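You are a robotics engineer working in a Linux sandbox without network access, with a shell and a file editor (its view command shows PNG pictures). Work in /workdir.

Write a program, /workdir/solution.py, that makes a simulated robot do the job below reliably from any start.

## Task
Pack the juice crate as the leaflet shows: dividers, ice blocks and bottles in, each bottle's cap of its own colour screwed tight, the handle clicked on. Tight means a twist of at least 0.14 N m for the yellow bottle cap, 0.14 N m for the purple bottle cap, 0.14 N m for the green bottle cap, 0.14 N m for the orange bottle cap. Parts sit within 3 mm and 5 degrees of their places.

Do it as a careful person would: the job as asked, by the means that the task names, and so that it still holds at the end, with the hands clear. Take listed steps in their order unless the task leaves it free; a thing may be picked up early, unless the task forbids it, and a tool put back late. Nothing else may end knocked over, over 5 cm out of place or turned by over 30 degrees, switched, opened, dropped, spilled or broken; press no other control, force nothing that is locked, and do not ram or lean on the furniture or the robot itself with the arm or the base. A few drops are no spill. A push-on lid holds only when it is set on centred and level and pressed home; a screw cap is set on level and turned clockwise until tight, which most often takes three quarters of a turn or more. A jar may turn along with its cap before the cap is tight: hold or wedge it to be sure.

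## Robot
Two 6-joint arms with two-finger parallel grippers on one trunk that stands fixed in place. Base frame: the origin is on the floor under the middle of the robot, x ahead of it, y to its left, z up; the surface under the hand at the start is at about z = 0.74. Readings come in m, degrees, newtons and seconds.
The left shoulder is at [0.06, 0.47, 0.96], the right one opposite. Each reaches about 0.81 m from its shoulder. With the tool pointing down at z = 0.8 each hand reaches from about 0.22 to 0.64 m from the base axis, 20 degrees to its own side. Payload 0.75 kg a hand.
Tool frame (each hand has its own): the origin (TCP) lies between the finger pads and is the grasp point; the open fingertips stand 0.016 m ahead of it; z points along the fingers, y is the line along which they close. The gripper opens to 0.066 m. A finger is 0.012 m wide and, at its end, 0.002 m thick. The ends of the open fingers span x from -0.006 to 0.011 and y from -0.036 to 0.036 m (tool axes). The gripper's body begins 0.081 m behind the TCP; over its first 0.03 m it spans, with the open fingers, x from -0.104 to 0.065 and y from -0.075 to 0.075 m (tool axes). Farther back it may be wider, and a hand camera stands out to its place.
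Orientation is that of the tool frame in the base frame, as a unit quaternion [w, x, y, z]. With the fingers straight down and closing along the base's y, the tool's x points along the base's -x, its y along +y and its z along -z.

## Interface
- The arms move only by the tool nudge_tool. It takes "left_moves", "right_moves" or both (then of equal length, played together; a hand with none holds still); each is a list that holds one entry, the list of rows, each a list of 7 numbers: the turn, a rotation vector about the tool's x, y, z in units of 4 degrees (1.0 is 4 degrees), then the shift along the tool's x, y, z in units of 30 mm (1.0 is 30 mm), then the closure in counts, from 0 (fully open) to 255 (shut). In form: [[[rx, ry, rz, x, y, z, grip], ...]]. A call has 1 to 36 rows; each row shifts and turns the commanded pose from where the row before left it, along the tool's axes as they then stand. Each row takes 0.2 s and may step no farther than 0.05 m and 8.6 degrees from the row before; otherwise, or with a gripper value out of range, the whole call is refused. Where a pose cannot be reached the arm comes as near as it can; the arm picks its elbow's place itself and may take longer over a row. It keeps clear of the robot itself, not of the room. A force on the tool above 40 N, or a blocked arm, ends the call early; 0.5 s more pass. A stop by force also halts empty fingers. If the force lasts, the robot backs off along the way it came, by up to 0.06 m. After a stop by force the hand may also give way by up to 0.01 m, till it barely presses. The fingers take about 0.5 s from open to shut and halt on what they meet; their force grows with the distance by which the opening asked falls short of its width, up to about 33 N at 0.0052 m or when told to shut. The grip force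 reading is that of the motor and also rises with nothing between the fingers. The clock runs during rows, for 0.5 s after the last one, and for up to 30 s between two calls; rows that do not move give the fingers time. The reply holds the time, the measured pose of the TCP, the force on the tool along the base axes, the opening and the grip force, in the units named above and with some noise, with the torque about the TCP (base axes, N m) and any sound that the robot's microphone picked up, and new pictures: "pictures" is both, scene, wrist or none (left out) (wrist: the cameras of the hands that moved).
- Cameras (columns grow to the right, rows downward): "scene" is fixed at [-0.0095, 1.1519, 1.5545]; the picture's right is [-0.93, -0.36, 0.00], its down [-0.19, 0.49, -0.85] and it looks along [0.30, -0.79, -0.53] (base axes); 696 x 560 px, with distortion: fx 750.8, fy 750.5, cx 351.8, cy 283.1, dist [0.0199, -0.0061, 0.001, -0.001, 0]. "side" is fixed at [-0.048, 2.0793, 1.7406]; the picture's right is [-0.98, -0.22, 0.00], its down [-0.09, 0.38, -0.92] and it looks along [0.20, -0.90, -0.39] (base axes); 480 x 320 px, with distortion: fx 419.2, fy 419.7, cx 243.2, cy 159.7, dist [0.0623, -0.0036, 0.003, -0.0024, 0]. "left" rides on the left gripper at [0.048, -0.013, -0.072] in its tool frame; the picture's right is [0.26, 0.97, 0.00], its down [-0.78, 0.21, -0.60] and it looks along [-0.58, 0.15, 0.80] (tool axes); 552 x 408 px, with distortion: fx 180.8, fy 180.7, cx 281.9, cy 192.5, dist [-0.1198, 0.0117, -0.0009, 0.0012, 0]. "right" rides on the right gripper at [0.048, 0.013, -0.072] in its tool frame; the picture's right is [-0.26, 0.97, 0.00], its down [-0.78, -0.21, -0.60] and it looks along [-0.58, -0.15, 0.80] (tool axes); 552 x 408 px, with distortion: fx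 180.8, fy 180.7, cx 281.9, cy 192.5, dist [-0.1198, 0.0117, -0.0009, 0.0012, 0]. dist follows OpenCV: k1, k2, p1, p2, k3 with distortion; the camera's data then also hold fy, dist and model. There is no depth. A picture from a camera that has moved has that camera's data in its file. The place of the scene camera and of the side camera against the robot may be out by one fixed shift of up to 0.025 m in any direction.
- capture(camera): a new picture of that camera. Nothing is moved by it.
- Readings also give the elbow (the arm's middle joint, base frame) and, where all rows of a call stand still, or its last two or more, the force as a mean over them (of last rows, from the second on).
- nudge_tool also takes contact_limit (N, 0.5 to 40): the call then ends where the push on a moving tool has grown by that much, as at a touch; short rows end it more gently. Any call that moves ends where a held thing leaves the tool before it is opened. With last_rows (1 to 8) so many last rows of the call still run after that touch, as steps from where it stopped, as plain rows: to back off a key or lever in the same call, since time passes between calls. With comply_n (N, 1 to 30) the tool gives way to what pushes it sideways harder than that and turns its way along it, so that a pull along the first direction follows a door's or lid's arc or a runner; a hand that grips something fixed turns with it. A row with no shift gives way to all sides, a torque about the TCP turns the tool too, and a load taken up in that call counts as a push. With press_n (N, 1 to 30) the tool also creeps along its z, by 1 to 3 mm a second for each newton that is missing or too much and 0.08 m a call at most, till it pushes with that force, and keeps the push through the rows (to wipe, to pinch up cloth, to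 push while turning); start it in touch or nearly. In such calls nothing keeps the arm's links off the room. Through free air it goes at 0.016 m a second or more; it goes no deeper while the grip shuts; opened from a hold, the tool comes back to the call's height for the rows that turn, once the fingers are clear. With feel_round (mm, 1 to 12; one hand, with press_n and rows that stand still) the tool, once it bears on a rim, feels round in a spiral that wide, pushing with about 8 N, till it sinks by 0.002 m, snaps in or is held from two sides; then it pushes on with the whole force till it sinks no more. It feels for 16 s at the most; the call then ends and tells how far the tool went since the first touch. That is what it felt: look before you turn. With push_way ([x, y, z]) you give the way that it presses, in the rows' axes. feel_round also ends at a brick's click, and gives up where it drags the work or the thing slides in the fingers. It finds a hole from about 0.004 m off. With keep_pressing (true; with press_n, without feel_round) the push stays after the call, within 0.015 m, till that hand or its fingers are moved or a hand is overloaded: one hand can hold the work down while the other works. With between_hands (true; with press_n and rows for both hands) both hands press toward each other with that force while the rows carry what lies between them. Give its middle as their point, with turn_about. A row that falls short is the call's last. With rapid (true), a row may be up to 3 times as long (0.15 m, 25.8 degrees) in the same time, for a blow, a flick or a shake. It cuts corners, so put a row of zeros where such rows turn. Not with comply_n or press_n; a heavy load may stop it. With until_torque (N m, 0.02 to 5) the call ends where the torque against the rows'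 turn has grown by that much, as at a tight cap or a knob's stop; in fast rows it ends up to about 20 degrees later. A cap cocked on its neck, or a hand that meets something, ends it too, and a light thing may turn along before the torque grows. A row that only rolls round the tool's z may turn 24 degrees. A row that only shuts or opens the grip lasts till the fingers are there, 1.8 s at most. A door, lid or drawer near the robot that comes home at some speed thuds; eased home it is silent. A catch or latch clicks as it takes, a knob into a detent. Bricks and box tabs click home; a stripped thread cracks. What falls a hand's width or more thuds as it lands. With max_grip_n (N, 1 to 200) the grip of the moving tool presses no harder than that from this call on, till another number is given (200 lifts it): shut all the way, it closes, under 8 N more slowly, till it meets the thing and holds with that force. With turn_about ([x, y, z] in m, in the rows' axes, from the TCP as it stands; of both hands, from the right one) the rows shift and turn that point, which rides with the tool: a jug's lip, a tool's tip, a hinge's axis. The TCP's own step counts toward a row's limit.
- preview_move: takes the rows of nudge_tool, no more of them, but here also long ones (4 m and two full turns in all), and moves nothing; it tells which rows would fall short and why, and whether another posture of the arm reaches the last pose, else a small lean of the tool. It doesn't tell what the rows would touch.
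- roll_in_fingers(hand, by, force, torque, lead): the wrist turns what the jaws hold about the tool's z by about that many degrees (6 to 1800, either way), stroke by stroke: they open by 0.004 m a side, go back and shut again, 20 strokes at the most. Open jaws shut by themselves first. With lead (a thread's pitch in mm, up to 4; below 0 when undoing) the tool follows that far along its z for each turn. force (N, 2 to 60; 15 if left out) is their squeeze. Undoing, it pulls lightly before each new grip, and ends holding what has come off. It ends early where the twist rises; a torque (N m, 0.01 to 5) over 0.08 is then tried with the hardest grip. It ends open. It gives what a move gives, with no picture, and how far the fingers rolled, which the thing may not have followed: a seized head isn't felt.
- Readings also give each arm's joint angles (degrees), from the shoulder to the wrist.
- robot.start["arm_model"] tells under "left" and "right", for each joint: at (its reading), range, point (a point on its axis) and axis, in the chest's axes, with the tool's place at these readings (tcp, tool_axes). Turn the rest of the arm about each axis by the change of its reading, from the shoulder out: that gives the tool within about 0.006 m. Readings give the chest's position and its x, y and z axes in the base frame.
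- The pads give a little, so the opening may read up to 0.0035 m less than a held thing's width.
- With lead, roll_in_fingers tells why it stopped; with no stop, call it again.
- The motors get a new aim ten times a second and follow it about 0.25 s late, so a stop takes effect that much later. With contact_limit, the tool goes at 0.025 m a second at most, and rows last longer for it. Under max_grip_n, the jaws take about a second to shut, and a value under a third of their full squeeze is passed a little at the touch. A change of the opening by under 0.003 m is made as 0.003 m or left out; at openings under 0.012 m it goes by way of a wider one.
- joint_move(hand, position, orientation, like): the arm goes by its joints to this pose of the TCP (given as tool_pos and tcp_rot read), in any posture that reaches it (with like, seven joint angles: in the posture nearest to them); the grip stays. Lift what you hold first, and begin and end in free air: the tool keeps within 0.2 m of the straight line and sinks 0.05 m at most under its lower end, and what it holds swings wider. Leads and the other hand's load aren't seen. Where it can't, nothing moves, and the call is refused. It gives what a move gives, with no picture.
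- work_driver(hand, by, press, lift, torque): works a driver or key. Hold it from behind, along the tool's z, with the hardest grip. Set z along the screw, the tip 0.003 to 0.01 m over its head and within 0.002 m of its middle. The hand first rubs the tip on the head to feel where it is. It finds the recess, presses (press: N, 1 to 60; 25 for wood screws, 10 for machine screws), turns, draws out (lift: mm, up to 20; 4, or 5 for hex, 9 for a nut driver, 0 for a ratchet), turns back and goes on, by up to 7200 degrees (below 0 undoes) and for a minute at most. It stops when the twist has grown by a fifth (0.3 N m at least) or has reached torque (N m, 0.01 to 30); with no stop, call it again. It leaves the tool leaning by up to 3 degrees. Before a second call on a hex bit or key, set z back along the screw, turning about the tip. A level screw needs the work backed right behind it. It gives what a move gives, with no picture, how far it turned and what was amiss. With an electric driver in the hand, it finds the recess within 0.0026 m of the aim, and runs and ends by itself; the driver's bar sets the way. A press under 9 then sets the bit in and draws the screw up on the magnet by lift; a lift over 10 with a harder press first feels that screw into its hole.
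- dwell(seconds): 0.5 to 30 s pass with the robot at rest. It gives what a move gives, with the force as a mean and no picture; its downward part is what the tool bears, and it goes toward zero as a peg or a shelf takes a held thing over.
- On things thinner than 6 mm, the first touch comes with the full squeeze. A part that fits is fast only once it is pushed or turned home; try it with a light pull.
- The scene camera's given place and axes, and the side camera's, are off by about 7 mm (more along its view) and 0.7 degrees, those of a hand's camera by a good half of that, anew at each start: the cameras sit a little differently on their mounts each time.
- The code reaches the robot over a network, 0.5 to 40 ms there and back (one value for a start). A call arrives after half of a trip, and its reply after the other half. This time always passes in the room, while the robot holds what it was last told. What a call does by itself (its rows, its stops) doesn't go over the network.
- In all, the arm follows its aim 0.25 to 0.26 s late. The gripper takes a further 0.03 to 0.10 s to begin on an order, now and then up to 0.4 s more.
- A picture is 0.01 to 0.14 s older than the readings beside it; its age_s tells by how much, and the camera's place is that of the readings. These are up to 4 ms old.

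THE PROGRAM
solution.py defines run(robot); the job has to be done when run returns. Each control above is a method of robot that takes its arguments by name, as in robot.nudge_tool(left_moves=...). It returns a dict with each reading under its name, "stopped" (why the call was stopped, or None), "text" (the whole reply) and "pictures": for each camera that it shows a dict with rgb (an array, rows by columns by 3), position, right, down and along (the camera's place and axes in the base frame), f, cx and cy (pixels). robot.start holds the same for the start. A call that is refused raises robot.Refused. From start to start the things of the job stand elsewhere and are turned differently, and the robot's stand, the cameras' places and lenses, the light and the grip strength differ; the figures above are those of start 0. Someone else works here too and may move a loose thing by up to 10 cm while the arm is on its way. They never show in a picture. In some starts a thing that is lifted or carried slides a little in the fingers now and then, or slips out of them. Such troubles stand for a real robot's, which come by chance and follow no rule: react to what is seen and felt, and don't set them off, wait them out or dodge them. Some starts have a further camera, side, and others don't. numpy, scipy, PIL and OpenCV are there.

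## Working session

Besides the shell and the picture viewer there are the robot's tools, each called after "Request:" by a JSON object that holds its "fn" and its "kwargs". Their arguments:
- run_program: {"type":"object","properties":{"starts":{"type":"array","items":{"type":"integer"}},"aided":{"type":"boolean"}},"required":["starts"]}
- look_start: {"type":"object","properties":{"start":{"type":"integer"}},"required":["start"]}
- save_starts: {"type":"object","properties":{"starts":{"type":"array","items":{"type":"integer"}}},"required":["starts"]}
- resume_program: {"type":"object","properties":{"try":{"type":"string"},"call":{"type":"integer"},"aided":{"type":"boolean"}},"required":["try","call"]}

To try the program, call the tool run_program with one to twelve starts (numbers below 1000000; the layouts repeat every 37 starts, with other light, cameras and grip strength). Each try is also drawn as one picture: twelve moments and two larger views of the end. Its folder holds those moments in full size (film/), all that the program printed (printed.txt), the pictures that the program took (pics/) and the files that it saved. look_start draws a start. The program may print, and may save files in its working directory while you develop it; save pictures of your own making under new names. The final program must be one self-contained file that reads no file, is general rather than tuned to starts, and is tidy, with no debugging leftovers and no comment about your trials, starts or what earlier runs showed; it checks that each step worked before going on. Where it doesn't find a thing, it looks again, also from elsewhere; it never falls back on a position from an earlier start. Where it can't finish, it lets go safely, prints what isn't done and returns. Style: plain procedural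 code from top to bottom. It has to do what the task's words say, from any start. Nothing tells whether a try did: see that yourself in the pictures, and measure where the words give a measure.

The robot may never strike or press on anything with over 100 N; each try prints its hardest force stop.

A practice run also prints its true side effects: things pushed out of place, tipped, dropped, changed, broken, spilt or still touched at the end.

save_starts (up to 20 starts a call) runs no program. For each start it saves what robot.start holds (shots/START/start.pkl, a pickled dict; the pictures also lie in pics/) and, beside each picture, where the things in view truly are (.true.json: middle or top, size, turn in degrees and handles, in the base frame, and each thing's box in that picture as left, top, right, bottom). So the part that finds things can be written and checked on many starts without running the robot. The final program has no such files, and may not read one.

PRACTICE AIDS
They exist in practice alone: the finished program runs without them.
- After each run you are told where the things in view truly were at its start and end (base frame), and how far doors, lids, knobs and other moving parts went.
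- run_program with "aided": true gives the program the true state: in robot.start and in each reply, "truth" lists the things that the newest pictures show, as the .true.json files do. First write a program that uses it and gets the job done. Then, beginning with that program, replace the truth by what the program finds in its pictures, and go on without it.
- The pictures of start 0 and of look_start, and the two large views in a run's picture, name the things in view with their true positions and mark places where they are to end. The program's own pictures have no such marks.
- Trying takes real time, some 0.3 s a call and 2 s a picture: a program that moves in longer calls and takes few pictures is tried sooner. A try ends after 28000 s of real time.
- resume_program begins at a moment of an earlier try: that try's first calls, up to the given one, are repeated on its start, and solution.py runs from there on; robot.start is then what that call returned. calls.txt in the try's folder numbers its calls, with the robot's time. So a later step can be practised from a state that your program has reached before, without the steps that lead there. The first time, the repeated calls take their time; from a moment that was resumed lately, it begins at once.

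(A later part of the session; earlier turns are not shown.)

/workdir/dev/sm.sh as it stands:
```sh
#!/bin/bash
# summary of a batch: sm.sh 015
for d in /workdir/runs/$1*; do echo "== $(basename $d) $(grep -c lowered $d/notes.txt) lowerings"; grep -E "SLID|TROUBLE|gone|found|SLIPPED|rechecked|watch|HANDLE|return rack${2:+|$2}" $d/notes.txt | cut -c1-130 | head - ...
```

Request:
{"fn": "run_program", "kwargs": {"starts": [3,5,6,7,8,10], "aided": true}}

```text
start 3: the program ran to its end; ended at 1281 s after 528 calls; force stops 0; side effects: none; picture: runs/016_start3/film.png
truly, at the start (base frame, m): juice crate middle [0.533, 0.014, 0.78], turned -87.0 degrees; short divider middle [0.492, 0.303, 0.775], turned -92.0 degrees; short divider middle [0.534, 0.301, 0.775], turned -92.0 degrees; long divider middle [0.576, 0.3, 0.775], turned -92.0 degrees; ice block middle [0.302, 0.105, 0.792], turned 174.0 degrees; ice block middle [0.424, 0.199, 0.792], turned 71.0 degrees; lemon juice bottle middle [0.496, -0.353, 0.8], turned -81.0 degrees; beetroot juice bottle middle [0.536, -0.173, 0.8], turned 0.0 degrees; apple juice bottle middle [0.341, -0.03, 0.8], turned -108.0 degrees; carrot juice bottle middle [0.473, -0.467, 0.8], turned -118.0 degrees; yellow bottle cap middle [0.511, 0.176, 0.748], turned -13.0 degrees; purple bottle cap middle [0.405, 0.042, 0.748], turned 84.0 degrees; green bottle cap middle [0.377, 0.111, 0.748], turned -142.0 degrees; orange bottle cap middle [0.353, -0.374, 0.748], turned 154.0 degrees; carrying handle middle [0.437, 0.475, 0.804], turned 15.0 degrees
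truly, at the end (base frame, m): juice crate middle [0.342, 0.012, 0.78], turned -117.0 degrees; short divider middle [0.355, 0.037, 0.777], turned -27.0 degrees; short divider middle [0.33, -0.013, 0.777], turned -27.0 degrees; long divider middle [0.342, 0.012, 0.777], turned -117.0 degrees; ice block middle [0.368, -0.002, 0.8], turned 153.0 degrees; ice block middle [0.318, 0.023, 0.8], turned -27.0 degrees; lemon juice bottle middle [0.341, 0.075, 0.808], turned -27.0 degrees; beetroot juice bottle middle [0.29, -0.024, 0.808], turned -27.0 degrees; apple juice bottle middle [0.393, 0.047, 0.808], turned -27.0 degrees; carrot juice bottle middle [0.342, -0.052, 0.808], turned -120.0 degrees; yellow bottle cap middle [0.341, 0.075, 0.863], turned 33.0 degrees; purple bottle cap middle [0.29, -0.024, 0.863], turned -178.0 degrees; green bottle cap middle [0.393, 0.047, 0.863], turned -163.0 degrees; orange bottle cap middle [0.342, -0.052, 0.863], turned -138.0 degrees; carrying handle middle [0.342, 0.012, 0.87], turned -117.0 degrees; divider rack middle [0.533, 0.301, 0.751], turned -92.0 degrees
calls 530 wall 1131

start 5: the program ran to its end; ended at 814 s after 294 calls; force stops 0; side effects: none; picture: runs/016_start5/film.png
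truly, at the start (base frame, m): juice crate middle [0.57, -0.009, 0.78], turned 104.0 degrees; short divider middle [0.485, 0.259, 0.775], turned -107.0 degrees; short divider middle [0.525, 0.247, 0.775], turned -107.0 degrees; long divider middle [0.566, 0.235, 0.775], turned -107.0 degrees; ice block middle [0.408, -0.015, 0.792], turned -155.0 degrees; ice block middle [0.334, 0.329, 0.792], turned 116.0 degrees; lemon juice bottle middle [0.408, -0.434, 0.8], turned 130.0 degrees; beetroot juice bottle middle [0.359, -0.303, 0.8], turned 65.0 degrees; apple juice bottle middle [0.503, -0.349, 0.8], turned 6.0 degrees; carrot juice bottle middle [0.55, -0.18, 0.8], turned 102.0 degrees; yellow bottle cap middle [0.278, 0.062, 0.748], turned -97.0 degrees; purple bottle cap middle [0.424, -0.221, 0.748], turned -23.0 degrees; green bottle cap middle [0.358, -0.166, 0.748], turned 80.0 degrees; orange bottle cap middle [0.414, 0.124, 0.748], turned -138.0 degrees; carrying handle middle [0.57, 0.459, 0.804], turned -34.0 degrees; divider rack middle [0.525, 0.247, 0.751], turned -107.0 degrees
truly, at the end (base frame, m): juice crate middle [0.333, 0.01, 0.78], turned 89.0 degrees; short divider middle [0.334, 0.039, 0.777], turned 179.0 degrees; short divider middle [0.332, -0.019, 0.777], turned -1.0 degrees; long divider middle [0.333, 0.01, 0.777], turned -91.0 degrees; ice block middle [0.302, 0.01, 0.8], turned 178.0 degrees; ice block middle [0.334, 0.329, 0.792], turned 116.0 degrees; lemon juice bottle middle [0.408, -0.434, 0.8], turned 130.0 degrees; beetroot juice bottle middle [0.359, -0.303, 0.8], turned 65.0 degrees; apple juice bottle middle [0.503, -0.349, 0.8], turned 6.0 degrees; carrot juice bottle middle [0.55, -0.18, 0.8], turned 102.0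 degrees; yellow bottle cap middle [0.353, 0.488, 0.748], turned -95.0 degrees; purple bottle cap middle [0.424, -0.221, 0.748], turned -23.0 degrees; green bottle cap middle [0.358, -0.166, 0.748], turned 80.0 degrees; orange bottle cap middle [0.369, 0.236, 0.748], turned -138.0 degrees; carrying handle middle [0.57, 0.459, 0.804], turned -34.0 degrees; divider rack middle [0.524, 0.247, 0.751], turned -107.0 degrees
Stopped, as the first ice block is nowhere to be seen. Not done: put the first ice block in, put the second ice block in, put the green bottle in, put the yellow bottle in, put the purple bottle in, put the orange bottle in, screw the green cap tight, screw the yellow cap tight, screw the purple cap tight, screw the orange cap tight, click the handle on.
calls 296 wall 647

start 6: the program ran to its end; ended at 1262 s after 505 calls; force stops 0; side effects: none; picture: runs/016_start6/film.png
truly, at the start (base frame, m): juice crate middle [0.441, 0.035, 0.78], turned 87.0 degrees; short divider middle [0.6, 0.275, 0.775], turned -113.0 degrees; short divider middle [0.638, 0.258, 0.775], turned -113.0 degrees; long divider middle [0.677, 0.241, 0.775], turned -113.0 degrees; ice block middle [0.304, 0.27, 0.792], turned 118.0 degrees; ice block middle [0.303, 0.048, 0.792], turned -60.0 degrees; lemon juice bottle middle [0.438, -0.288, 0.8], turned -73.0 degrees; beetroot juice bottle middle [0.559, -0.146, 0.8], turned -24.0 degrees; apple juice bottle middle [0.52, -0.486, 0.8], turned -176.0 degrees; carrot juice bottle middle [0.406, -0.182, 0.8], turned 101.0 degrees; yellow bottle cap middle [0.44, 0.201, 0.748], turned 63.0 degrees; purple bottle cap middle [0.306, -0.334, 0.748], turned -149.0 degrees; green bottle cap middle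 [0.303, -0.179, 0.748], turned -72.0 degrees; orange bottle cap middle [0.59, -0.292, 0.748], turned 13.0 degrees; carrying handle middle [0.528, 0.46, 0.804], turned 25.0 degrees; divider rack middle [0.638, 0.258, 0.751], turned -113.0 degrees
truly, at the end (base frame, m): juice crate middle [0.343, 0.006, 0.78], turned 73.0 degrees; short divider middle [0.352, 0.033, 0.777], turned -17.0 degrees; short divider middle [0.335, -0.02, 0.777], turned -17.0 degrees; long divider middle [0.343, 0.007, 0.777], turned 73.0 degrees; ice block middle [0.372, -0.003, 0.8], turned 72.0 degrees; ice block middle [0.318, 0.015, 0.8], turned -17.0 degrees; lemon juice bottle middle [0.332, 0.068, 0.808], turned -18.0 degrees; beetroot juice bottle middle [0.297, -0.039, 0.808], turned -17.0 degrees; apple juice bottle middle [0.388, 0.052, 0.808], turned 161.0 degrees; carrot juice bottle middle [0.354, -0.056, 0.808], turned 71.0 degrees; yellow bottle cap middle [0.332, 0.068, 0.863], turned 169.0 degrees; purple bottle cap middle [0.297, -0.039, 0.863], turned -136.0 degrees; green bottle cap middle [0.388, 0.052, 0.863], turned -147.0 degrees; orange bottle cap middle [0.354, -0.056, 0.863], turned 78.0 degrees; carrying handle middle [0.343, 0.006, 0.87], turned 72.0 degrees
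calls 507 wall 1081

start 7: the program ran to its end; ended at 1249 s after 526 calls; force stops 0; side effects: none; picture: runs/016_start7/film.png
truly, at the start (base frame, m): juice crate middle [0.487, 0.041, 0.78], turned -91.0 degrees; short divider middle [0.426, 0.262, 0.775], turned -64.0 degrees; short divider middle [0.463, 0.28, 0.775], turned -64.0 degrees; long divider middle [0.501, 0.298, 0.775], turned -64.0 degrees; ice block middle [0.339, 0.019, 0.792], turned 85.0 degrees; ice block middle [0.363, 0.153, 0.792], turned -129.0 degrees; lemon juice bottle middle [0.475, -0.256, 0.8], turned -149.0 degrees; beetroot juice bottle middle [0.732, -0.301, 0.8], turned 120.0 degrees; apple juice bottle middle [0.584, -0.348, 0.8], turned 174.0 degrees; carrot juice bottle middle [0.634, -0.162, 0.8], turned 140.0 degrees; yellow bottle cap middle [0.302, 0.229, 0.748], turned 86.0 degrees; purple bottle cap middle [0.597, 0.113, 0.748], turned 60.0 degrees; green bottle cap middle [0.359, -0.137, 0.748], turned -77.0 degrees; orange bottle cap middle [0.308, -0.06, 0.748], turned -27.0 degrees; carrying handle middle [0.554, 0.474, 0.804], turned 8.0 degrees; divider rack middle [0.463, 0.28, 0.751], turned -64.0 degrees
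truly, at the end (base frame, m): juice crate middle [0.331, 0.002, 0.78], turned -116.0 degrees; short divider middle [0.344, 0.027, 0.777], turned -26.0 degrees; short divider middle [0.319, -0.023, 0.777], turned -26.0 degrees; long divider middle [0.331, 0.002, 0.777], turned -116.0 degrees; ice block middle [0.306, 0.015, 0.8], turned 154.0 degrees; ice block middle [0.358, -0.012, 0.8], turned -116.0 degrees; lemon juice bottle middle [0.331, 0.064, 0.808], turned -117.0 degrees; beetroot juice bottle middle [0.279, -0.035, 0.808], turned 63.0 degrees; apple juice bottle middle [0.383, 0.041, 0.808], turned 153.0 degrees; carrot juice bottle middle [0.331, -0.063, 0.808], turned 62.0 degrees; yellow bottle cap middle [0.331, 0.064, 0.863], turned 66.0 degrees; purple bottle cap middle [0.279, -0.035, 0.863], turned -53.0 degrees; green bottle cap middle [0.383, 0.041, 0.863], turned 37.0 degrees; orange bottle cap middle [0.331, -0.063, 0.863], turned 71.0 degrees; carrying handle middle [0.331, 0.002, 0.87], turned -117.0 degrees; divider rack middle [0.463, 0.28, 0.751], turned -64.0 degrees
calls 528 wall 1097

start 8: the program ran to its end; ended at 1516 s after 582 calls; force stops 0; side effects: none; picture: runs/016_start8/film.png
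truly, at the start (base frame, m): juice crate middle [0.59, -0.031, 0.78], turned 39.0 degrees; short divider middle [0.574, 0.327, 0.775], turned -108.0 degrees; short divider middle [0.614, 0.314, 0.775], turned -108.0 degrees; long divider middle [0.654, 0.302, 0.775], turned -108.0 degrees; ice block middle [0.434, 0.202, 0.792], turned 11.0 degrees; ice block middle [0.447, 0.33, 0.792], turned 124.0 degrees; lemon juice bottle middle [0.478, -0.293, 0.8], turned 107.0 degrees; beetroot juice bottle middle [0.521, -0.394, 0.8], turned 155.0 degrees; apple juice bottle middle [0.371, -0.12, 0.8], turned 114.0 degrees; carrot juice bottle middle [0.703, -0.337, 0.8], turned 97.0 degrees; yellow bottle cap middle [0.621, -0.194, 0.748], turned -78.0 degrees; purple bottle cap middle [0.363, 0.058, 0.748], turned 56.0 degrees; green bottle cap middle [0.516, 0.145, 0.748], turned 164.0 degrees; orange bottle cap middle [0.371, -0.044, 0.748], turned 154.0 degrees; carrying handle middle [0.621, 0.473, 0.804], turned -27.0 degrees
truly, at the end (base frame, m): juice crate middle [0.382, 0.009, 0.78], turned 73.0 degrees; short divider middle [0.391, 0.035, 0.777], turned -17.0 degrees; short divider middle [0.375, -0.018, 0.777], turned 163.0 degrees; long divider middle [0.383, 0.008, 0.777], turned -107.0 degrees; ice block middle [0.411, 0.0, 0.8], turned 74.0 degrees; ice block middle [0.355, 0.017, 0.8], turned 73.0 degrees; lemon juice bottle middle [0.393, -0.052, 0.808], turned 163.0 degrees; beetroot juice bottle middle [0.427, 0.053, 0.808], turned -107.0 degrees; apple juice bottle middle [0.337, -0.037, 0.808], turned 73.0 degrees; carrot juice bottle middle [0.372, 0.071, 0.808], turned 161.0 degrees; yellow bottle cap middle [0.393, -0.052, 0.863],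 turned -89.0 degrees; purple bottle cap middle [0.427, 0.053, 0.863], turned 101.0 degrees; green bottle cap middle [0.337, -0.037, 0.863], turned 152.0 degrees; orange bottle cap middle [0.372, 0.071, 0.863], turned -100.0 degrees; carrying handle middle [0.382, 0.009, 0.87], turned -107.0 degrees; divider rack middle [0.611, 0.316, 0.751], turned -108.0 degrees
calls 584 wall 1268

start 10: the program ran to its end; ended at 1211 s after 471 calls; force stops 0; side effects: none; picture: runs/016_start10/film.png
truly, at the start (base frame, m): juice crate middle [0.479, 0.003, 0.78], turned -41.0 degrees; short divider middle [0.514, 0.265, 0.775], turned -91.0 degrees; short divider middle [0.556, 0.265, 0.775], turned -91.0 degrees; long divider middle [0.598, 0.264, 0.775], turned -91.0 degrees; ice block middle [0.303, 0.466, 0.792], turned -16.0 degrees; ice block middle [0.428, 0.283, 0.792], turned 78.0 degrees; lemon juice bottle middle [0.512, -0.457, 0.8], turned -70.0 degrees; beetroot juice bottle middle [0.337, -0.471, 0.8], turned 75.0 degrees; apple juice bottle middle [0.54, -0.223, 0.8], turned -149.0 degrees; carrot juice bottle middle [0.343, -0.178, 0.8], turned 6.0 degrees; yellow bottle cap middle [0.386, 0.177, 0.748], turned 130.0 degrees; purple bottle cap middle [0.396, -0.247, 0.748], turned 14.0 degrees; green bottle cap middle [0.306, 0.082, 0.748], turned -43.0 degrees; orange bottle cap middle [0.542, -0.312, 0.748], turned 141.0 degrees; carrying handle middle [0.454, 0.448, 0.804], turned 38.0 degrees; divider rack middle [0.556, 0.265, 0.751], turned -91.0 degrees
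truly, at the end (base frame, m): juice crate middle [0.346, 0.019, 0.78], turned -121.0 degrees; short divider middle [0.36, 0.043, 0.777], turned -31.0 degrees; short divider middle [0.331, -0.005, 0.777], turned -31.0 degrees; long divider middle [0.345, 0.019, 0.777], turned -121.0 degrees; ice block middle [0.371, 0.001, 0.8], turned 59.0 degrees; ice block middle [0.322, 0.032, 0.8], turned -32.0 degrees; lemon juice bottle middle [0.351, 0.081, 0.808], turned -33.0 degrees; beetroot juice bottle middle [0.29, -0.015, 0.808], turned -32.0 degrees; apple juice bottle middle [0.399, 0.052, 0.808], turned -120.0 degrees; carrot juice bottle middle [0.341, -0.043, 0.808], turned -30.0 degrees; yellow bottle cap middle [0.351, 0.081, 0.863], turned 17.0 degrees; purple bottle cap middle [0.29, -0.015, 0.863], turned -72.0 degrees; green bottle cap middle [0.399, 0.052, 0.863], turned -38.0 degrees; orange bottle cap middle [0.341, -0.043, 0.863], turned -31.0 degrees; carrying handle middle [0.346, 0.019, 0.87], turned -121.0 degrees; divider rack middle [0.553, 0.266, 0.751], turned -91.0 degrees
calls 473 wall 1067
```

```bash
cd /workdir/dev; ./sm.sh 016 "" 14; grep -n "" ../runs/016_start5/notes.txt | sed -n '/first ice/,$p' | cut -c1-170 | head -70
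```

```text
== 016_start10 17 lowerings
23 70s gone [('yellow cap', '0.00 0.28 30')]
23 70s found yellow cap [415.8 180.7] was [384.9 177.3]
23 70s TROUBLE the yellow cap is not where it was
39 102s gone [('yellow cap', '0.00 0.00 16')]
40 108s found yellow cap [438.6 182.3] was [415.6 180.8]
240 585s gone [('crate', '0.10 0.50 164')]
240 585s found crate [345.1 18.9] was [352.5 11.7]
447 1166s watch 3.94 [380.5 -95.6 897.5] [-0.64 0.64 -0.42]
468 1199s HANDLE True [0.10 0.23 -0.05 -0.02 0.15 0.27] 0.91
== 016_start3 19 lowerings
199 419s yaw rechecked purple bottle 4.16
222 461s SLIPPED orange bottle [376.6 -69.1 1002.3]
222 461s TROUBLE the orange bottle has slipped out
225 468s found orange bottle [392.3 -127.4] was [375.8 -70.1]
384 881s SLID purple cap 0.651 0.828 [-2.4 -4.2 -0.0 0.1 -0.1 0.1]
501 1223s SLIPPED handle [420.9 395.1 1040.3]
501 1223s TROUBLE the handle has slipped out
503 1228s found handle [490.8 441.4] was [422.0 396.7]
510 1245s SLID handle 0.316 0.761 [0.0 -0.2 0.0 2.1 -0.1 -7.0]
510 1245s watch 4.27 [398.1 -116.6 910.2] [-0.64 0.64 -0.42]
526 1272s HANDLE True [0.04 0.03 -0.12 0.01 -0.02 0.20] 0.881
== 016_start5 4 lowerings
16 55s TROUBLE the first ice block cannot be made out
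19 64s found first ice block [412.9 -14.9] was [412.7 -14.6]
132 292s TROUBLE the first ice block is not in its place
140 304s SLIPPED first ice block [309.3 13.5 937.2]
140 304s TROUBLE the first ice block has slipped out
178 429s TROUBLE the first ice block is nowhere to be seen
216 556s TROUBLE the first ice block is nowhere to be seen
254 683s TROUBLE the first ice block is nowhere to be seen
292 810s TROUBLE the first ice block is nowhere to be seen
== 016_start6 24 lowerings
41 110s SLID first ice block 0.163 0.638 [-0.0 0.5 0.0 -0.7 0.0 -5.7]
76 175s SLID second short divider 0.0138 0.631 [-0.0 8.6 0.0 -7.2 0.1 -11.1]
92 207s SLID long divider 0.0163 0.872 [0.0 -0.7 0.0 0.4 0.2 -13.0]
101 220s return rack 0.106 ['handle']
112 243s return rack 0.106 []
122 276s SLID first ice block 0.158 0.588 [-0.4 -0.0 0.0 0.1 -0.6 -4.8]
180 381s SLID yellow bottle 0.171 0.507 [-0.1 -0.3 0.0 1.0 -0.2 -5.1]
191 401s yaw rechecked purple bottle 6.44
358 834s SLID purple cap 0.61 0.681 [2.5 -4.3 -0.0 0.7 0.4 -0.9]
421 1012s SLID orange cap 0.604 0.7 [4.3 -2.5 -0.0 0.1 0.2 -0.4]
427 1022s SLID orange cap 0.48 0.81 [-2.9 1.7 -0.0 0.2 0.3 -0.4]
431 1032s SLID orange cap 0.497 0.589 [3.8 -2.2 0.0 3.1 5.4 -5.7]
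485 1221s watch 4.56 [401.8 -126.6 910.2] [-0.64 0.64 -0.42]
503 1253s HANDLE True [0.15 0.39 -0.06 -0.02 -0.09 0.24] 0.827
== 016_start7 18 lowerings
245 484s gone [('green cap', '0.00 0.00 34')]
245 484s found green cap [448.8 -406.8] was [496.4 -425.3]
245 484s TROUBLE the green cap is not where it was
247 492s gone [('green cap', '0.06 0.47 33')]
247 492s found green cap [435.1 -400.2] was [448.5 -406.3]
506 1207s watch 4.25 [394.3 -125.6 910.2] [-0.64 0.64 -0.42]
524 1239s HANDLE True [-0.02 -0.15 -0.20 0.04 0.10 -0.23] 0.823
== 016_start8 31 lowerings
13 52s yaw rechecked green bottle 4.98
98 215s SLID second short divider 0.0802 0.747 [0.0 -6.3 -0.0 5.0 -0.0 -7.1]
114 248s SLID long divider 0.184 0.85 [-0.0 1.2 0.0 0.4 0.1 -4.5]
117 253s SLID long divider 0.0783 0.772 [-0.0 7.4 0.0 -5.2 -0.0 0.6]
125 275s TROUBLE the long divider does not go in
158 340s SLID long divider 0.448 0.817 [-0.0 -2.8 0.0 -0.1 -0.0 -2.8]
173 359s return rack 0.0465 ['first ice block']
184 379s return rack 0.0452 []
223 463s yaw rechecked green bottle 5.39
561 1471s watch 4.89 [446.4 -122.4 910.2] [-0.64 0.64 -0.42]
580 1506s HANDLE True [-0.11 -0.04 -0.06 0.00 0.14 0.05] 0.946
2:12 42s slide crate left 20.8 [0.34 0.01] -75.8 -90.8 ['first ice block', 'yellow cap', 'orange cap']
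3:12 42s aside first ice block left 1.82 [0.44 0.40] []
4:13 52s reach first ice block left support 0 0 off 0 2.52e-15
5:14 53s reach first ice block left support 0 0 off 0 2.52e-15
6:15 54s reach first ice block left support 0 0 off 0 2.52e-15
7:16 55s TROUBLE the first ice block cannot be made out
8:19 64s found first ice block [412.9 -14.9] was [412.7 -14.6]
9:19 64s slide crate left 20.8 [0.34 0.01] -75.8 -90.8 ['first ice block', 'yellow cap', 'orange cap']
10:19 64s aside first ice block left 1.82 [0.44 0.40] []
11:21 74s reach first ice block left support 0.991 70.4 off 0.41 0.347
12:24 79s down [0.59 0.31 -0.17]
13:25 80s grip 46.6 [0.49 0.54 0.10]
14:26 82s lifted 0.933 51.3 [-0.30 0.08 -0.22 0.08 -0.72 0.53]
15:28 89s put down first ice block [0.95 -0.28 0.21] 0.269
16:30 92s slide crate left 13.1 [0.34 0.01] -75.7 -90.8 ['yellow cap', 'orange cap']
17:30 92s aside yellow cap left 1.54 [0.36 0.49] []
18:31 97s reach yellow cap left support 0.995 31.8 off 0.461 0.0697
19:34 101s down [-2.5 0.5 -2.0]
20:37 104s grip 37.6 [0.65 0.08 0.49]
21:38 105s lifted 1 18.9 [-0.65 0.00 0.01 0.08 0.34 0.86]
22:40 114s put down yellow cap [0.23 0.84 0.02] 0.315
23:42 117s slide crate left 7.58 [0.34 0.01] -75.8 -90.8 ['orange cap']
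24:42 117s aside orange cap left 1.79 [0.38 0.24] []
25:43 125s reach orange cap left support 0.886 30.8 off 0.659 0.26
26:46 129s down [0.5 -0.3 -1.4]
27:48 131s grip 37.6 [1.1 -0.3 0.4]
28:49 132s lifted 1 19.7 [0.2 -0.0 -0.0 0.2 1.0 0.6]
29:51 137s put down orange cap [-0.8 2.5 0.1] 0.186
30:53 139s slide crate left 2.09 [0.34 0.01] -75.9 -90.8 []
31:54 146s reach crate left support 0.77 91.9 off 0.681 0.0913
32:57 151s down [2.0 -0.2 1.5]
33:61 155s grip 9.5 [-0.88 0.21 -0.12]
34:64 162s slid [1.5 1.3] -0.109 0.977
35:64 162s crate effort 0.195 0.256 [336.5 11.3] -90.9
36:64 162s plan first short divider ('left', np.float64(0.6), 0, [])
37:65 170s reach first short divider left support 0.94 60.9 off 0.169 0.145
38:68 174s down [0.3 1.7 1.1]
39:70 176s grip 3.7 [-0.1 -1.6 1.0]
40:71 178s lifted 0.963 33.8 [-0.64 -0.05 -0.14 0.12 -0.58 0.86]
41:72 182s line up 2.1 [0.2 -0.1 0.2 0.8 1.7 88.1] 0.895 1
42:74 184s line up 0.808 [0.1 -0.2 -0.1 0.5 0.5 63.8] 0.893 1
43:75 189s lowered [0.20 -0.01 -0.15 -0.59 0.26 0.29] [-0.50 0.60 -0.70] True 0.884
44:78 193s PACKED first short divider [-0.16 -0.27 -0.08 -0.16 0.12 -0.08] 0.89 57.1
45:78 193s STEP put the second short divider in
46:78 193s plan second short divider ('left', np.float64(0.8), 10, [])
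47:79 199s reach second short divider left support 0.976 57.3 off 0.608 0.202
48:82 203s down [-0.82 0.08 0.11]
49:83 204s grip 3.7 [-0.72 0.27 0.29]
50:84 206s lifted 0.991 33.8 [-0.3 -0.0 -0.1 -1.0 -0.3 0.6]
51:85 211s line up 4.66 [-0.1 -0.2 -0.5 -3.8 -2.1 89.3] 0.848 0.978
52:92 218s line up 1.01 [0.2 0.0 0.1 -0.9 0.3 62.6] 0.853 0.96
53:93 222s lowered [-0.3 -0.2 -0.0 0.1 -1.0 0.4] [-0.1 0.2 1.9] True 0.853
54:96 226s PACKED second short divider [0.07 -0.02 0.07 0.02 -0.03 0.01] 0.848 47.2
55:96 226s STEP put the long divider in
56:96 226s plan long divider ('left', np.float64(0.6), 10, [])
57:97 232s reach long divider left support 0.926 87.6 off 0.674 0.0936
58:100 236s down [-0.6 -2.6 3.3]
59:104 240s grip 3.7 [0.35 0.38 -0.81]
60:105 241s lifted 0.989 42.4 [-0.4 -0.7 -0.1 1.7 -0.3 0.1]
61:106 245s line up 4.22 [0.7 -0.2 -0.7 1.6 -2.8 90.6] 0.988 0.953
62:113 252s line up 0.931 [0.2 -0.2 0.1 0.8 0.3 66.4] 0.994 0.926
63:114 257s lowered [0.4 -0.7 -0.1 1.0 0.6 1.4] [-0.4 -1.5 4.8] False 0.944
64:117 261s PACKED long divider [-0.15 0.05 -0.17 -0.00 0.38 0.47] 1 36.4
65:117 261s STEP push the rack back
66:117 261s STEP put the first ice block in
67:117 261s plan first ice block ('left', np.float64(0.0), 0, [])
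68:118 266s reach first ice block left support 0.949 54.8 off 0.249 0.532
69:121 271s down [0.0 1.1 -0.4]
70:122 272s grip 46.6 [0.0 1.1 -0.3]
71:123 274s lifted 0.958 47.7 [-0.62 0.03 -0.00 -0.42 -0.73 0.60]
```

```bash
cd /workdir/dev; cat src/25_things.py
```

```text
# ---------------------------------------------------------------- the parts and what is known of them

# For each kind: the turn after which it looks the same, its mass, and the upright blocks that the hands keep
# clear of (x, y, half length, half width, corner radius and top, in millimetres).
KINDS = dict(
    crate=dict(period=180, mass=0.45, blocks=[(0, -59.6, 93, 5, 0, 66), (0, 59.6, 93, 5, 0, 66),
                                              (-88, 0, 5, 64, 0, 66), (88, 0, 5, 64, 0, 66),
                                              (-104, 0, 11, 14, 0, 80), (104, 0, 11, 14, 0, 80)]),
    rack=dict(period=360, mass=0.15, blocks=[(0, 0, 50, 62, 0, 22)]),
    short=dict(period=180, mass=0.02, blocks=[(0, 0, 58, 2.5, 0, 58)]),
    long=dict(period=180, mass=0.03, blocks=[(0, 0, 86.5, 2.5, 0, 58)]),
    ice=dict(period=90, mass=0.18, blocks=[(0, 0, 23.5, 23.5, 10, 97), (0, 0, 8, 8, 8, 104)]),
    bottle=dict(period=90, mass=0.22, blocks=[(0, 0, 24, 24, 9, 98), (0, 0, 16, 16, 16, 122)]),
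    cap=dict(period=10, mass=0.005, blocks=[(0, 0, 20, 20, 20, 16)]),
    handle=dict(period=180, mass=0.08, blocks=[(0, 0, 116, 11, 0, 128)]))
JUICES = ('green', 'yellow', 'purple', 'orange')

NEW_PLACE = spread((0, 0, 8), (25, 25, 0))
LOOSE = spread((0, 0, 2), (3, 3, 0))
RESTING = spread((0, 0, 0.15), (0.15, 0.15, 0))
IN_RACK = spread((1.5, 0.2, 0.4), (1.5, 0.4, 0.2))


def add_part(name, kind, solids):
    start = len(WORLD['covariance'])
    WORLD['covariance'] = block_diag(WORLD['covariance'], np.zeros((6, 6)))
    THINGS[name] = dict(KINDS[kind], name=name, kind=kind, shape=shape(solids), columns=slice(start, start + 6),
                        slopes=np.eye(6), parent=None, local=None, pose=None, wander=RESTING, lost=False,
                        seat=None, home=None, support=0, expected=0)
    return THINGS[name]


def add_parts():
    add_part('crate', 'crate', crate_solids())
    rack = add_part('rack', 'rack', rack_solids())
    for name, kind, offset, solids in (
            ('first short divider', 'short', -0.042, divider_solids((-58, -3.1, 3.1, 58), (0, 29))),
            ('second short divider', 'short', 0, divider_solids((-58, -3.1, 3.1, 58), (0, 29))),
            ('long divider', 'long', 0.042, divider_solids((-86.6, -31.6, -25.4, 25.4, 31.6, 86.6), (29, 58)))):
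        divider = add_part(name, kind, solids)
        divider.update(parent=rack, local=pose((0, offset, 0.006)), slot=pose((0, offset, 0.006)), wander=IN_RACK / 25)
        loosen(divider, IN_RACK)
    for name in ('first ice block', 'second ice block'):
        add_part(name, 'ice', ice_solids())
    for colour in JUICES:
        add_part(colour + ' bottle', 'bottle', bottle_solids(colour))
    add_part('handle', 'handle', handle_solids())
    for colour in JUICES:
        add_part(colour + ' cap', 'cap', [cylinder(19.6, (0, 15.7), colour, steps=8)])


def known():
    return [thing for thing in THINGS.values() if thing['pose'] is not None]


def lineage(node):
    """A thing or a hand, and all that it rides on."""
    return [node] + lineage(node['parent']) if node else []


def rides_on(thing, carrier):
    return any(node is carrier for node in lineage(thing))


def is_lost(thing):
    return thing['pose'] is None or any(node.get('lost') for node in lineage(thing))


def located(node):
    if 'joints' in node:
        return node['pose']
    base = located(node['parent']) if node['parent'] else np.eye(4)
    return None if base is None or node['local'] is None else base @ node['local']


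def refresh():
    for hand in HANDS.values():
        hand['pose'] = true_tool(hand, hand['joints'])
    for thing in THINGS.values():
        thing['pose'] = located(thing)


def loosen(thing, covariance):
    WORLD['covariance'][thing['columns'], thing['columns']] += covariance


def put(thing, where, parent, covariance, wander=RESTING):
    """Give a thing a new pose, on the table or riding on a parent."""
    thing.update(parent=parent, local=inverse(parent['pose']) @ where if parent else where, wander=wander, lost=False)
    WORLD['covariance'][thing['columns']] = 0
    WORLD['covariance'][:, thing['columns']] = 0
    loosen(thing, covariance)
    refresh()


# ---------------------------------------------------------------- measuring

def fit(view, things, scenery, nodes, prior):
    """Shift the nodes (hands and things), within their joint covariance, till the edges of the things match the
    picture. Gives the new covariance, and notes for each thing how much of its outline was found."""
    ends = np.cumsum([node['slopes'].shape[1] for node in nodes])
    columns = {id(node): slice(end - node['slopes'].shape[1], end) for node, end in zip(nodes, ends)}

    def rows_for(thing, points, slopes):
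        rows = np.zeros((len(points), len(prior)))
        for sign, first in ((1, thing), (-1, view['hand'])):
            for node in lineage(first):
                if id(node) in columns:
                    rotation, origin = node['pose'][:3, :3], node['pose'][:3, 3]
                    levers = np.c_[np.cross(points - origin, slopes) @ rotation, slopes @ rotation]
                    rows[:, columns[id(node)]] += sign * levers @ node['slopes']
        return rows

    shown = []
    for thing in things:
        thing.update(support=0, expected=0, sharpness=0, filled=0)
        edges = visible_edges(view, thing, scenery)
        if edges:
            points = apply(thing['pose'], thing['shape']['points'][edges['index']])
            rows = rows_for(thing, points, edges['across'] * view['f']
                            / np.linalg.norm(points - view['camera'][:3, 3], axis=1, keepdims=True))
            doubt = np.sqrt(np.mean(np.sum(rows @ prior * rows, 1)) + 1e-9)
            shown.append(dict(thing=thing, edges=edges, search=np.clip(3 * doubt, 3, 25)))
    moved, posterior, matches, rounds = np.zeros(len(prior)), prior, [], 2
    while shown and rounds:
        matches = [find_edges(view, item['thing'], item['edges'], item['search']) for item in shown]
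        for scale in (0.6, 0.35, 0.25):
            system, pull = np.zeros_like(prior), np.zeros(len(prior))
            for match in matches:
                errors, points, slopes = edge_errors(view, match)
                rows = rows_for(match['thing'], points, slopes)
                weights = match['weight'] / (1 + (errors / scale / match['search']) ** 2) ** 2 * 3 / match['search']
                system += rows.T @ (rows * weights[:, None])
                pull -= rows.T @ (errors * weights)
            posterior = np.linalg.solve(np.eye(len(prior)) + prior @ system, prior)
            step = posterior @ (system @ moved + pull) - moved
            moved += step
            for node in nodes:
                if 'joints' in node:
                    node['errors'] += step[columns[id(node)]]
                    node['pose'] = true_tool(node, node['joints'])
                elif node['local'] is not None:
                    node['local'] = node['local'] @ twisted(step[columns[id(node)]])
            for thing in things:
                thing['pose'] = located(thing)
            if view['hand']:
                view['camera'] = view['hand']['pose'] @ view['hand']['mount']
        rounds -= all(item['search'] == 3 for item in shown)
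        for item in shown:
            if item['search'] > 3:
                item['edges'] = visible_edges(view, item['thing'], scenery) or item['edges']
            item['search'] = max(3, item['search'] * 0.6)
    for match in matches:
        errors = np.where(match['weight'] > 0, np.abs(edge_errors(view, match)[0]), 9)
        shares = match['counts'] / max(match['counts'].sum(), 1e-6)
        match['thing'].update(expected=match['counts'].sum(), support=shares @ (errors < 1.2),
                              sharpness=shares @ ramp(errors, 1.2, 0), filled=shares @ match['filled'])
    view['matches'] = matches
    return (posterior + posterior.T) / 2


def stand_in(model, where):
    return dict(shape=model, local=where, pose=where, parent=None, slopes=np.eye(6))


def told_camera(picture):
    axes = Rotation.from_matrix(np.c_[picture['right'], picture['down'], picture['along']])
    return pose(picture['position'], axes.as_matrix())


def find_tint(picture):
    """The colour cast of a camera, from the grey of the table."""
    view = develop(picture, np.ones(3), told_camera(picture))
    plan = GRID[40:95, 70:250].reshape(-1, 2)
    pixels, shown = project(view, np.c_[plan, np.full(len(plan), TABLE)])
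    colours = sample(cv2.blur(view['rgb'], (5, 5)), pixels[None, shown & (pixels[:, 1] < 130)])[0] + 1
    shares = colours / colours.mean(1, keepdims=True)
    tint = np.median(shares, 0)
    for share in (70, 50, 40):
        distances = np.linalg.norm(shares - tint, axis=1)
        tint = np.median(shares[distances <= np.percentile(distances, share)], 0)
    return tint


def find_mount(hand, reply):
    """Where a camera really sits on its hand, from the outline of the fingers, and how well that outline fits."""
    picture = reply['pictures'][hand['name']]
    told = inverse(read_tool(hand, reply)) @ told_camera(picture)
    view = develop(picture, hand['tint'], told)
    fingers = stand_in(shape(finger_solids(hand['width']), 0.0012), np.eye(4))
    edges = visible_edges(view, fingers, [fingers])
    points, across = fingers['shape']['points'][edges['index']], edges['across'] * 0.0012
    shifts = np.stack(np.meshgrid(*[np.arange(-10, 10.1, 2) * 1e-3] * 3), -1).reshape(-1, 1, 3)
    light = np.log(cv2.GaussianBlur(view['hsv'][2], (0, 0), 1.5) + 20)
    sides = []
    for side in (-across, across):
        pixels, inside = project(view, (points + side + shifts).reshape(-1, 3))
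        sides.append(np.where(inside.reshape(len(shifts), -1), sample(light, pixels.reshape(len(shifts), -1, 2)), np.nan))
    best = np.nan_to_num(np.clip(sides[1] - sides[0], -0.5, 0.5)).mean(1).argmax()
    fingers = stand_in(fingers['shape'], pose(shifts[best, 0]))
    for _ in range(2):
        fit(view, [fingers], [fingers], [fingers], respread(spread(0.8, 1.5), inverse(told)))
    return inverse(fingers['pose']) @ told, fingers['support']


def view_of(hand, reply):
    view = develop(reply['pictures'][hand['name']], hand['tint'], hand['pose'] @ hand['mount'])
    view['free'] = ~silhouette(view, [stand_in(shape(finger_solids(hand['width'])), hand['pose'])], 3)
    view['free'][312:] = False
    for other in HANDS.values():
        if other is not hand:
            view['free'] &= ~silhouette(view, [stand_in(shape(hand_solids(other['width'])), other['pose'])], 4)
    view.update(hand=hand, joints=hand['joints'])
    return view


def measure(view):
    """Bring the hand and all known things into line with a picture."""
    for hand in HANDS.values():
        hand['slopes'] = error_slopes(hand)
    for thing in known():
        loosen(thing, thing['wander'])
    things = [thing for thing in known() if not is_lost(thing)]
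    WORLD['covariance'] = fit(view, things, things, [*HANDS.values(), *THINGS.values()], WORLD['covariance'])
    refresh()


def seen(thing):
    """Whether the last picture showed a thing where it is thought to be."""
    return thing['expected'] > 6 and thing['support'] > 0.5


def missed(thing):
    """Whether the last picture should have shown a thing, and did not."""
    return thing['expected'] > 12 and thing['support'] < 0.3 and thing['filled'] < 0.45


# ---------------------------------------------------------------- finding things

CELL = 0.005
GRID = np.stack(np.meshgrid(np.arange(0.12, 0.82, CELL), np.arange(-0.8, 0.75, CELL), indexing='ij'), -1)


def assembly(thing):
    """The shape of a thing with all that rides on it."""
    solids = []
    for part in THINGS.values():
        if rides_on(part, thing):
            frame = np.eye(4)
            for node in lineage(part)[:-len(lineage(thing))]:
                frame = node['local'] @ frame
            solids += [placed(solid, frame) for solid in part['shape']['solids']]
    return shape(solids)


def colour_plan(views, frees, colour, height):
    """A plan of the table at a height: above zero where the pictures show the colour, below where they do not."""
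    points = np.c_[GRID.reshape(-1, 2), np.full(GRID.size // 2, TABLE + height)]
    total, count = np.zeros((2, *GRID.shape[:2]), np.float32)
    for view, free in zip(views, frees):
        pixels, shown = in_sight(view, points, free)
        shown = (shown & (np.linalg.norm(points - view['camera'][:3, 3], axis=1) < 0.6)).reshape(total.shape)
        total += (sample(colour_map(view, colour), pixels.reshape(GRID.shape)) - 0.3) * shown
        count += shown
    return cv2.GaussianBlur(total / np.maximum(count, 1), (0, 0), 0.6)


def likely_places(model, period, views, others, near):
    """The few poses on the table at which the colours of a model agree best with the pictures."""
    frees = [view['free'] & ~silhouette(view, others, 2) for view in views]
    fine = np.arange(-0.1375, 0.138, CELL / 2)
    section = np.stack(np.meshgrid(fine, fine, indexing='ij'), -1)
    yaws = np.arange(-period / 2, period / 2, 10) + (0 if near is None else yaw_of(near))
    scores, total = np.zeros((len(yaws), *GRID.shape[:2]), np.float32), 0
    for height in np.array([0.12, 0.42, 0.68, 0.92]) * model['points'][:, 2].max():
        for colour in sorted({solid['colour'] for solid in model['solids']} & set(COLOURS)):
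            inside = np.zeros(section.shape[:2], np.uint8)
            for solid in model['solids']:
                if solid['colour'] == colour:
                    sides = section @ solid['normals'][:, :2].T + height * solid['normals'][:, 2]
                    inside[np.all(sides < solid['offsets'], -1)] = 1
            if not inside.any():
                continue
            hull = cv2.fillConvexPoly(0 * inside, cv2.convexHull(cv2.findNonZero(inside)), 1)
            around = cv2.dilate(hull, np.ones((15, 15))) - cv2.dilate(hull, np.ones((5, 5)))
            stencil = (inside / inside.sum() - 0.5 * around / around.sum()).astype(np.float32)
            plan = colour_plan(views, frees, colour, height)
            for i, yaw in enumerate(yaws):
                middle = (len(fine) - 1) / 2
                turned = cv2.warpAffine(stencil, cv2.getRotationMatrix2D((middle, middle), float(yaw), 1), stencil.shape)
                scores[i] += cv2.filter2D(plan, -1, 4 * cv2.blur(turned, (2, 2))[1::2, 1::2])
            total += 1
    best, places = scores.max(0) / total, []
    if near is not None:
        best[np.linalg.norm(GRID - near[:2, 3], axis=-1) > 0.2] = 0
    while best.max() > 0.17 and len(places) < 4:
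        cell = np.unravel_index(best.argmax(), best.shape)
        places.append(standing(*GRID[cell], yaws[scores[(slice(None), *cell)].argmax()]))
        best[np.linalg.norm(GRID - GRID[cell], axis=-1) < 0.03] = 0
    return places


def second_opinion(thing, view, starts, prior):
    """Fit a thing on its own, from several poses, and give the fit that is sharpest."""
    others = [other for other in known() if other is not thing and not is_lost(other)]
    trials = [stand_in(thing['shape'], start) for start in starts]
    for trial in trials:
        fit(dict(view, hand=None), [trial], others + [trial], [trial], prior)
    return max(trials, key=lambda trial: trial['sharpness'])


def recheck_yaw(thing, view):
    """A thing with round corners may fit fairly well at a wrong yaw: try others, and keep the best."""
    starts = [thing['pose'] @ standing(0, 0, yaw, 0) for yaw in (0, -18, 18, -36, 36)]
    best = second_opinion(thing, view, starts, spread((0.3, 0.3, 8), (2, 2, 0.5)))
    if apart(best['pose'], thing['pose'])[1] > 3:
        note('yaw rechecked', thing['name'], apart(best['pose'], thing['pose'])[1])
        put(thing, best['pose'], thing['parent'], LOOSE)
        measure(view)


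def detect(thing, views, needed=1, near=None):
    """The pose of a thing on the table that so many of the pictures bear out, or None."""
    model = assembly(thing)
    others = [other for other in known() if not rides_on(other, thing) and not is_lost(other)]
    best, best_worth = None, 0
    for place in likely_places(model, thing['period'], views, others, near):
        trials = []
        for view in sorted(views, key=lambda view: np.linalg.norm(view['camera'][:3, 3] - place[:3, 3])):
            pixels, shown = in_sight(view, apply(place, model['points']))
            if shown.mean() > 0.6 and len(trials) < 2 * needed:
                trial = stand_in(model, place)
                fit(dict(view, hand=None), [trial], others + [trial], [trial], spread((2, 2, 6), (8, 8, 6)))
                if trial['expected'] > 6:
                    trials.append(trial)
        good = [trial for trial in trials if trial['support'] > 0.55 and tilt_of(trial['pose']) < 12
                and abs(trial['pose'][2, 3] - TABLE) < 0.03]
        if len(good) >= needed and 2 * len(good) >= len(trials):
            worth = np.mean([trial['support'] for trial in trials]) + 0.05 * len(good)
            if worth > best_worth:
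                best, best_worth = upright(good[0]['pose']), worth
    return best
```

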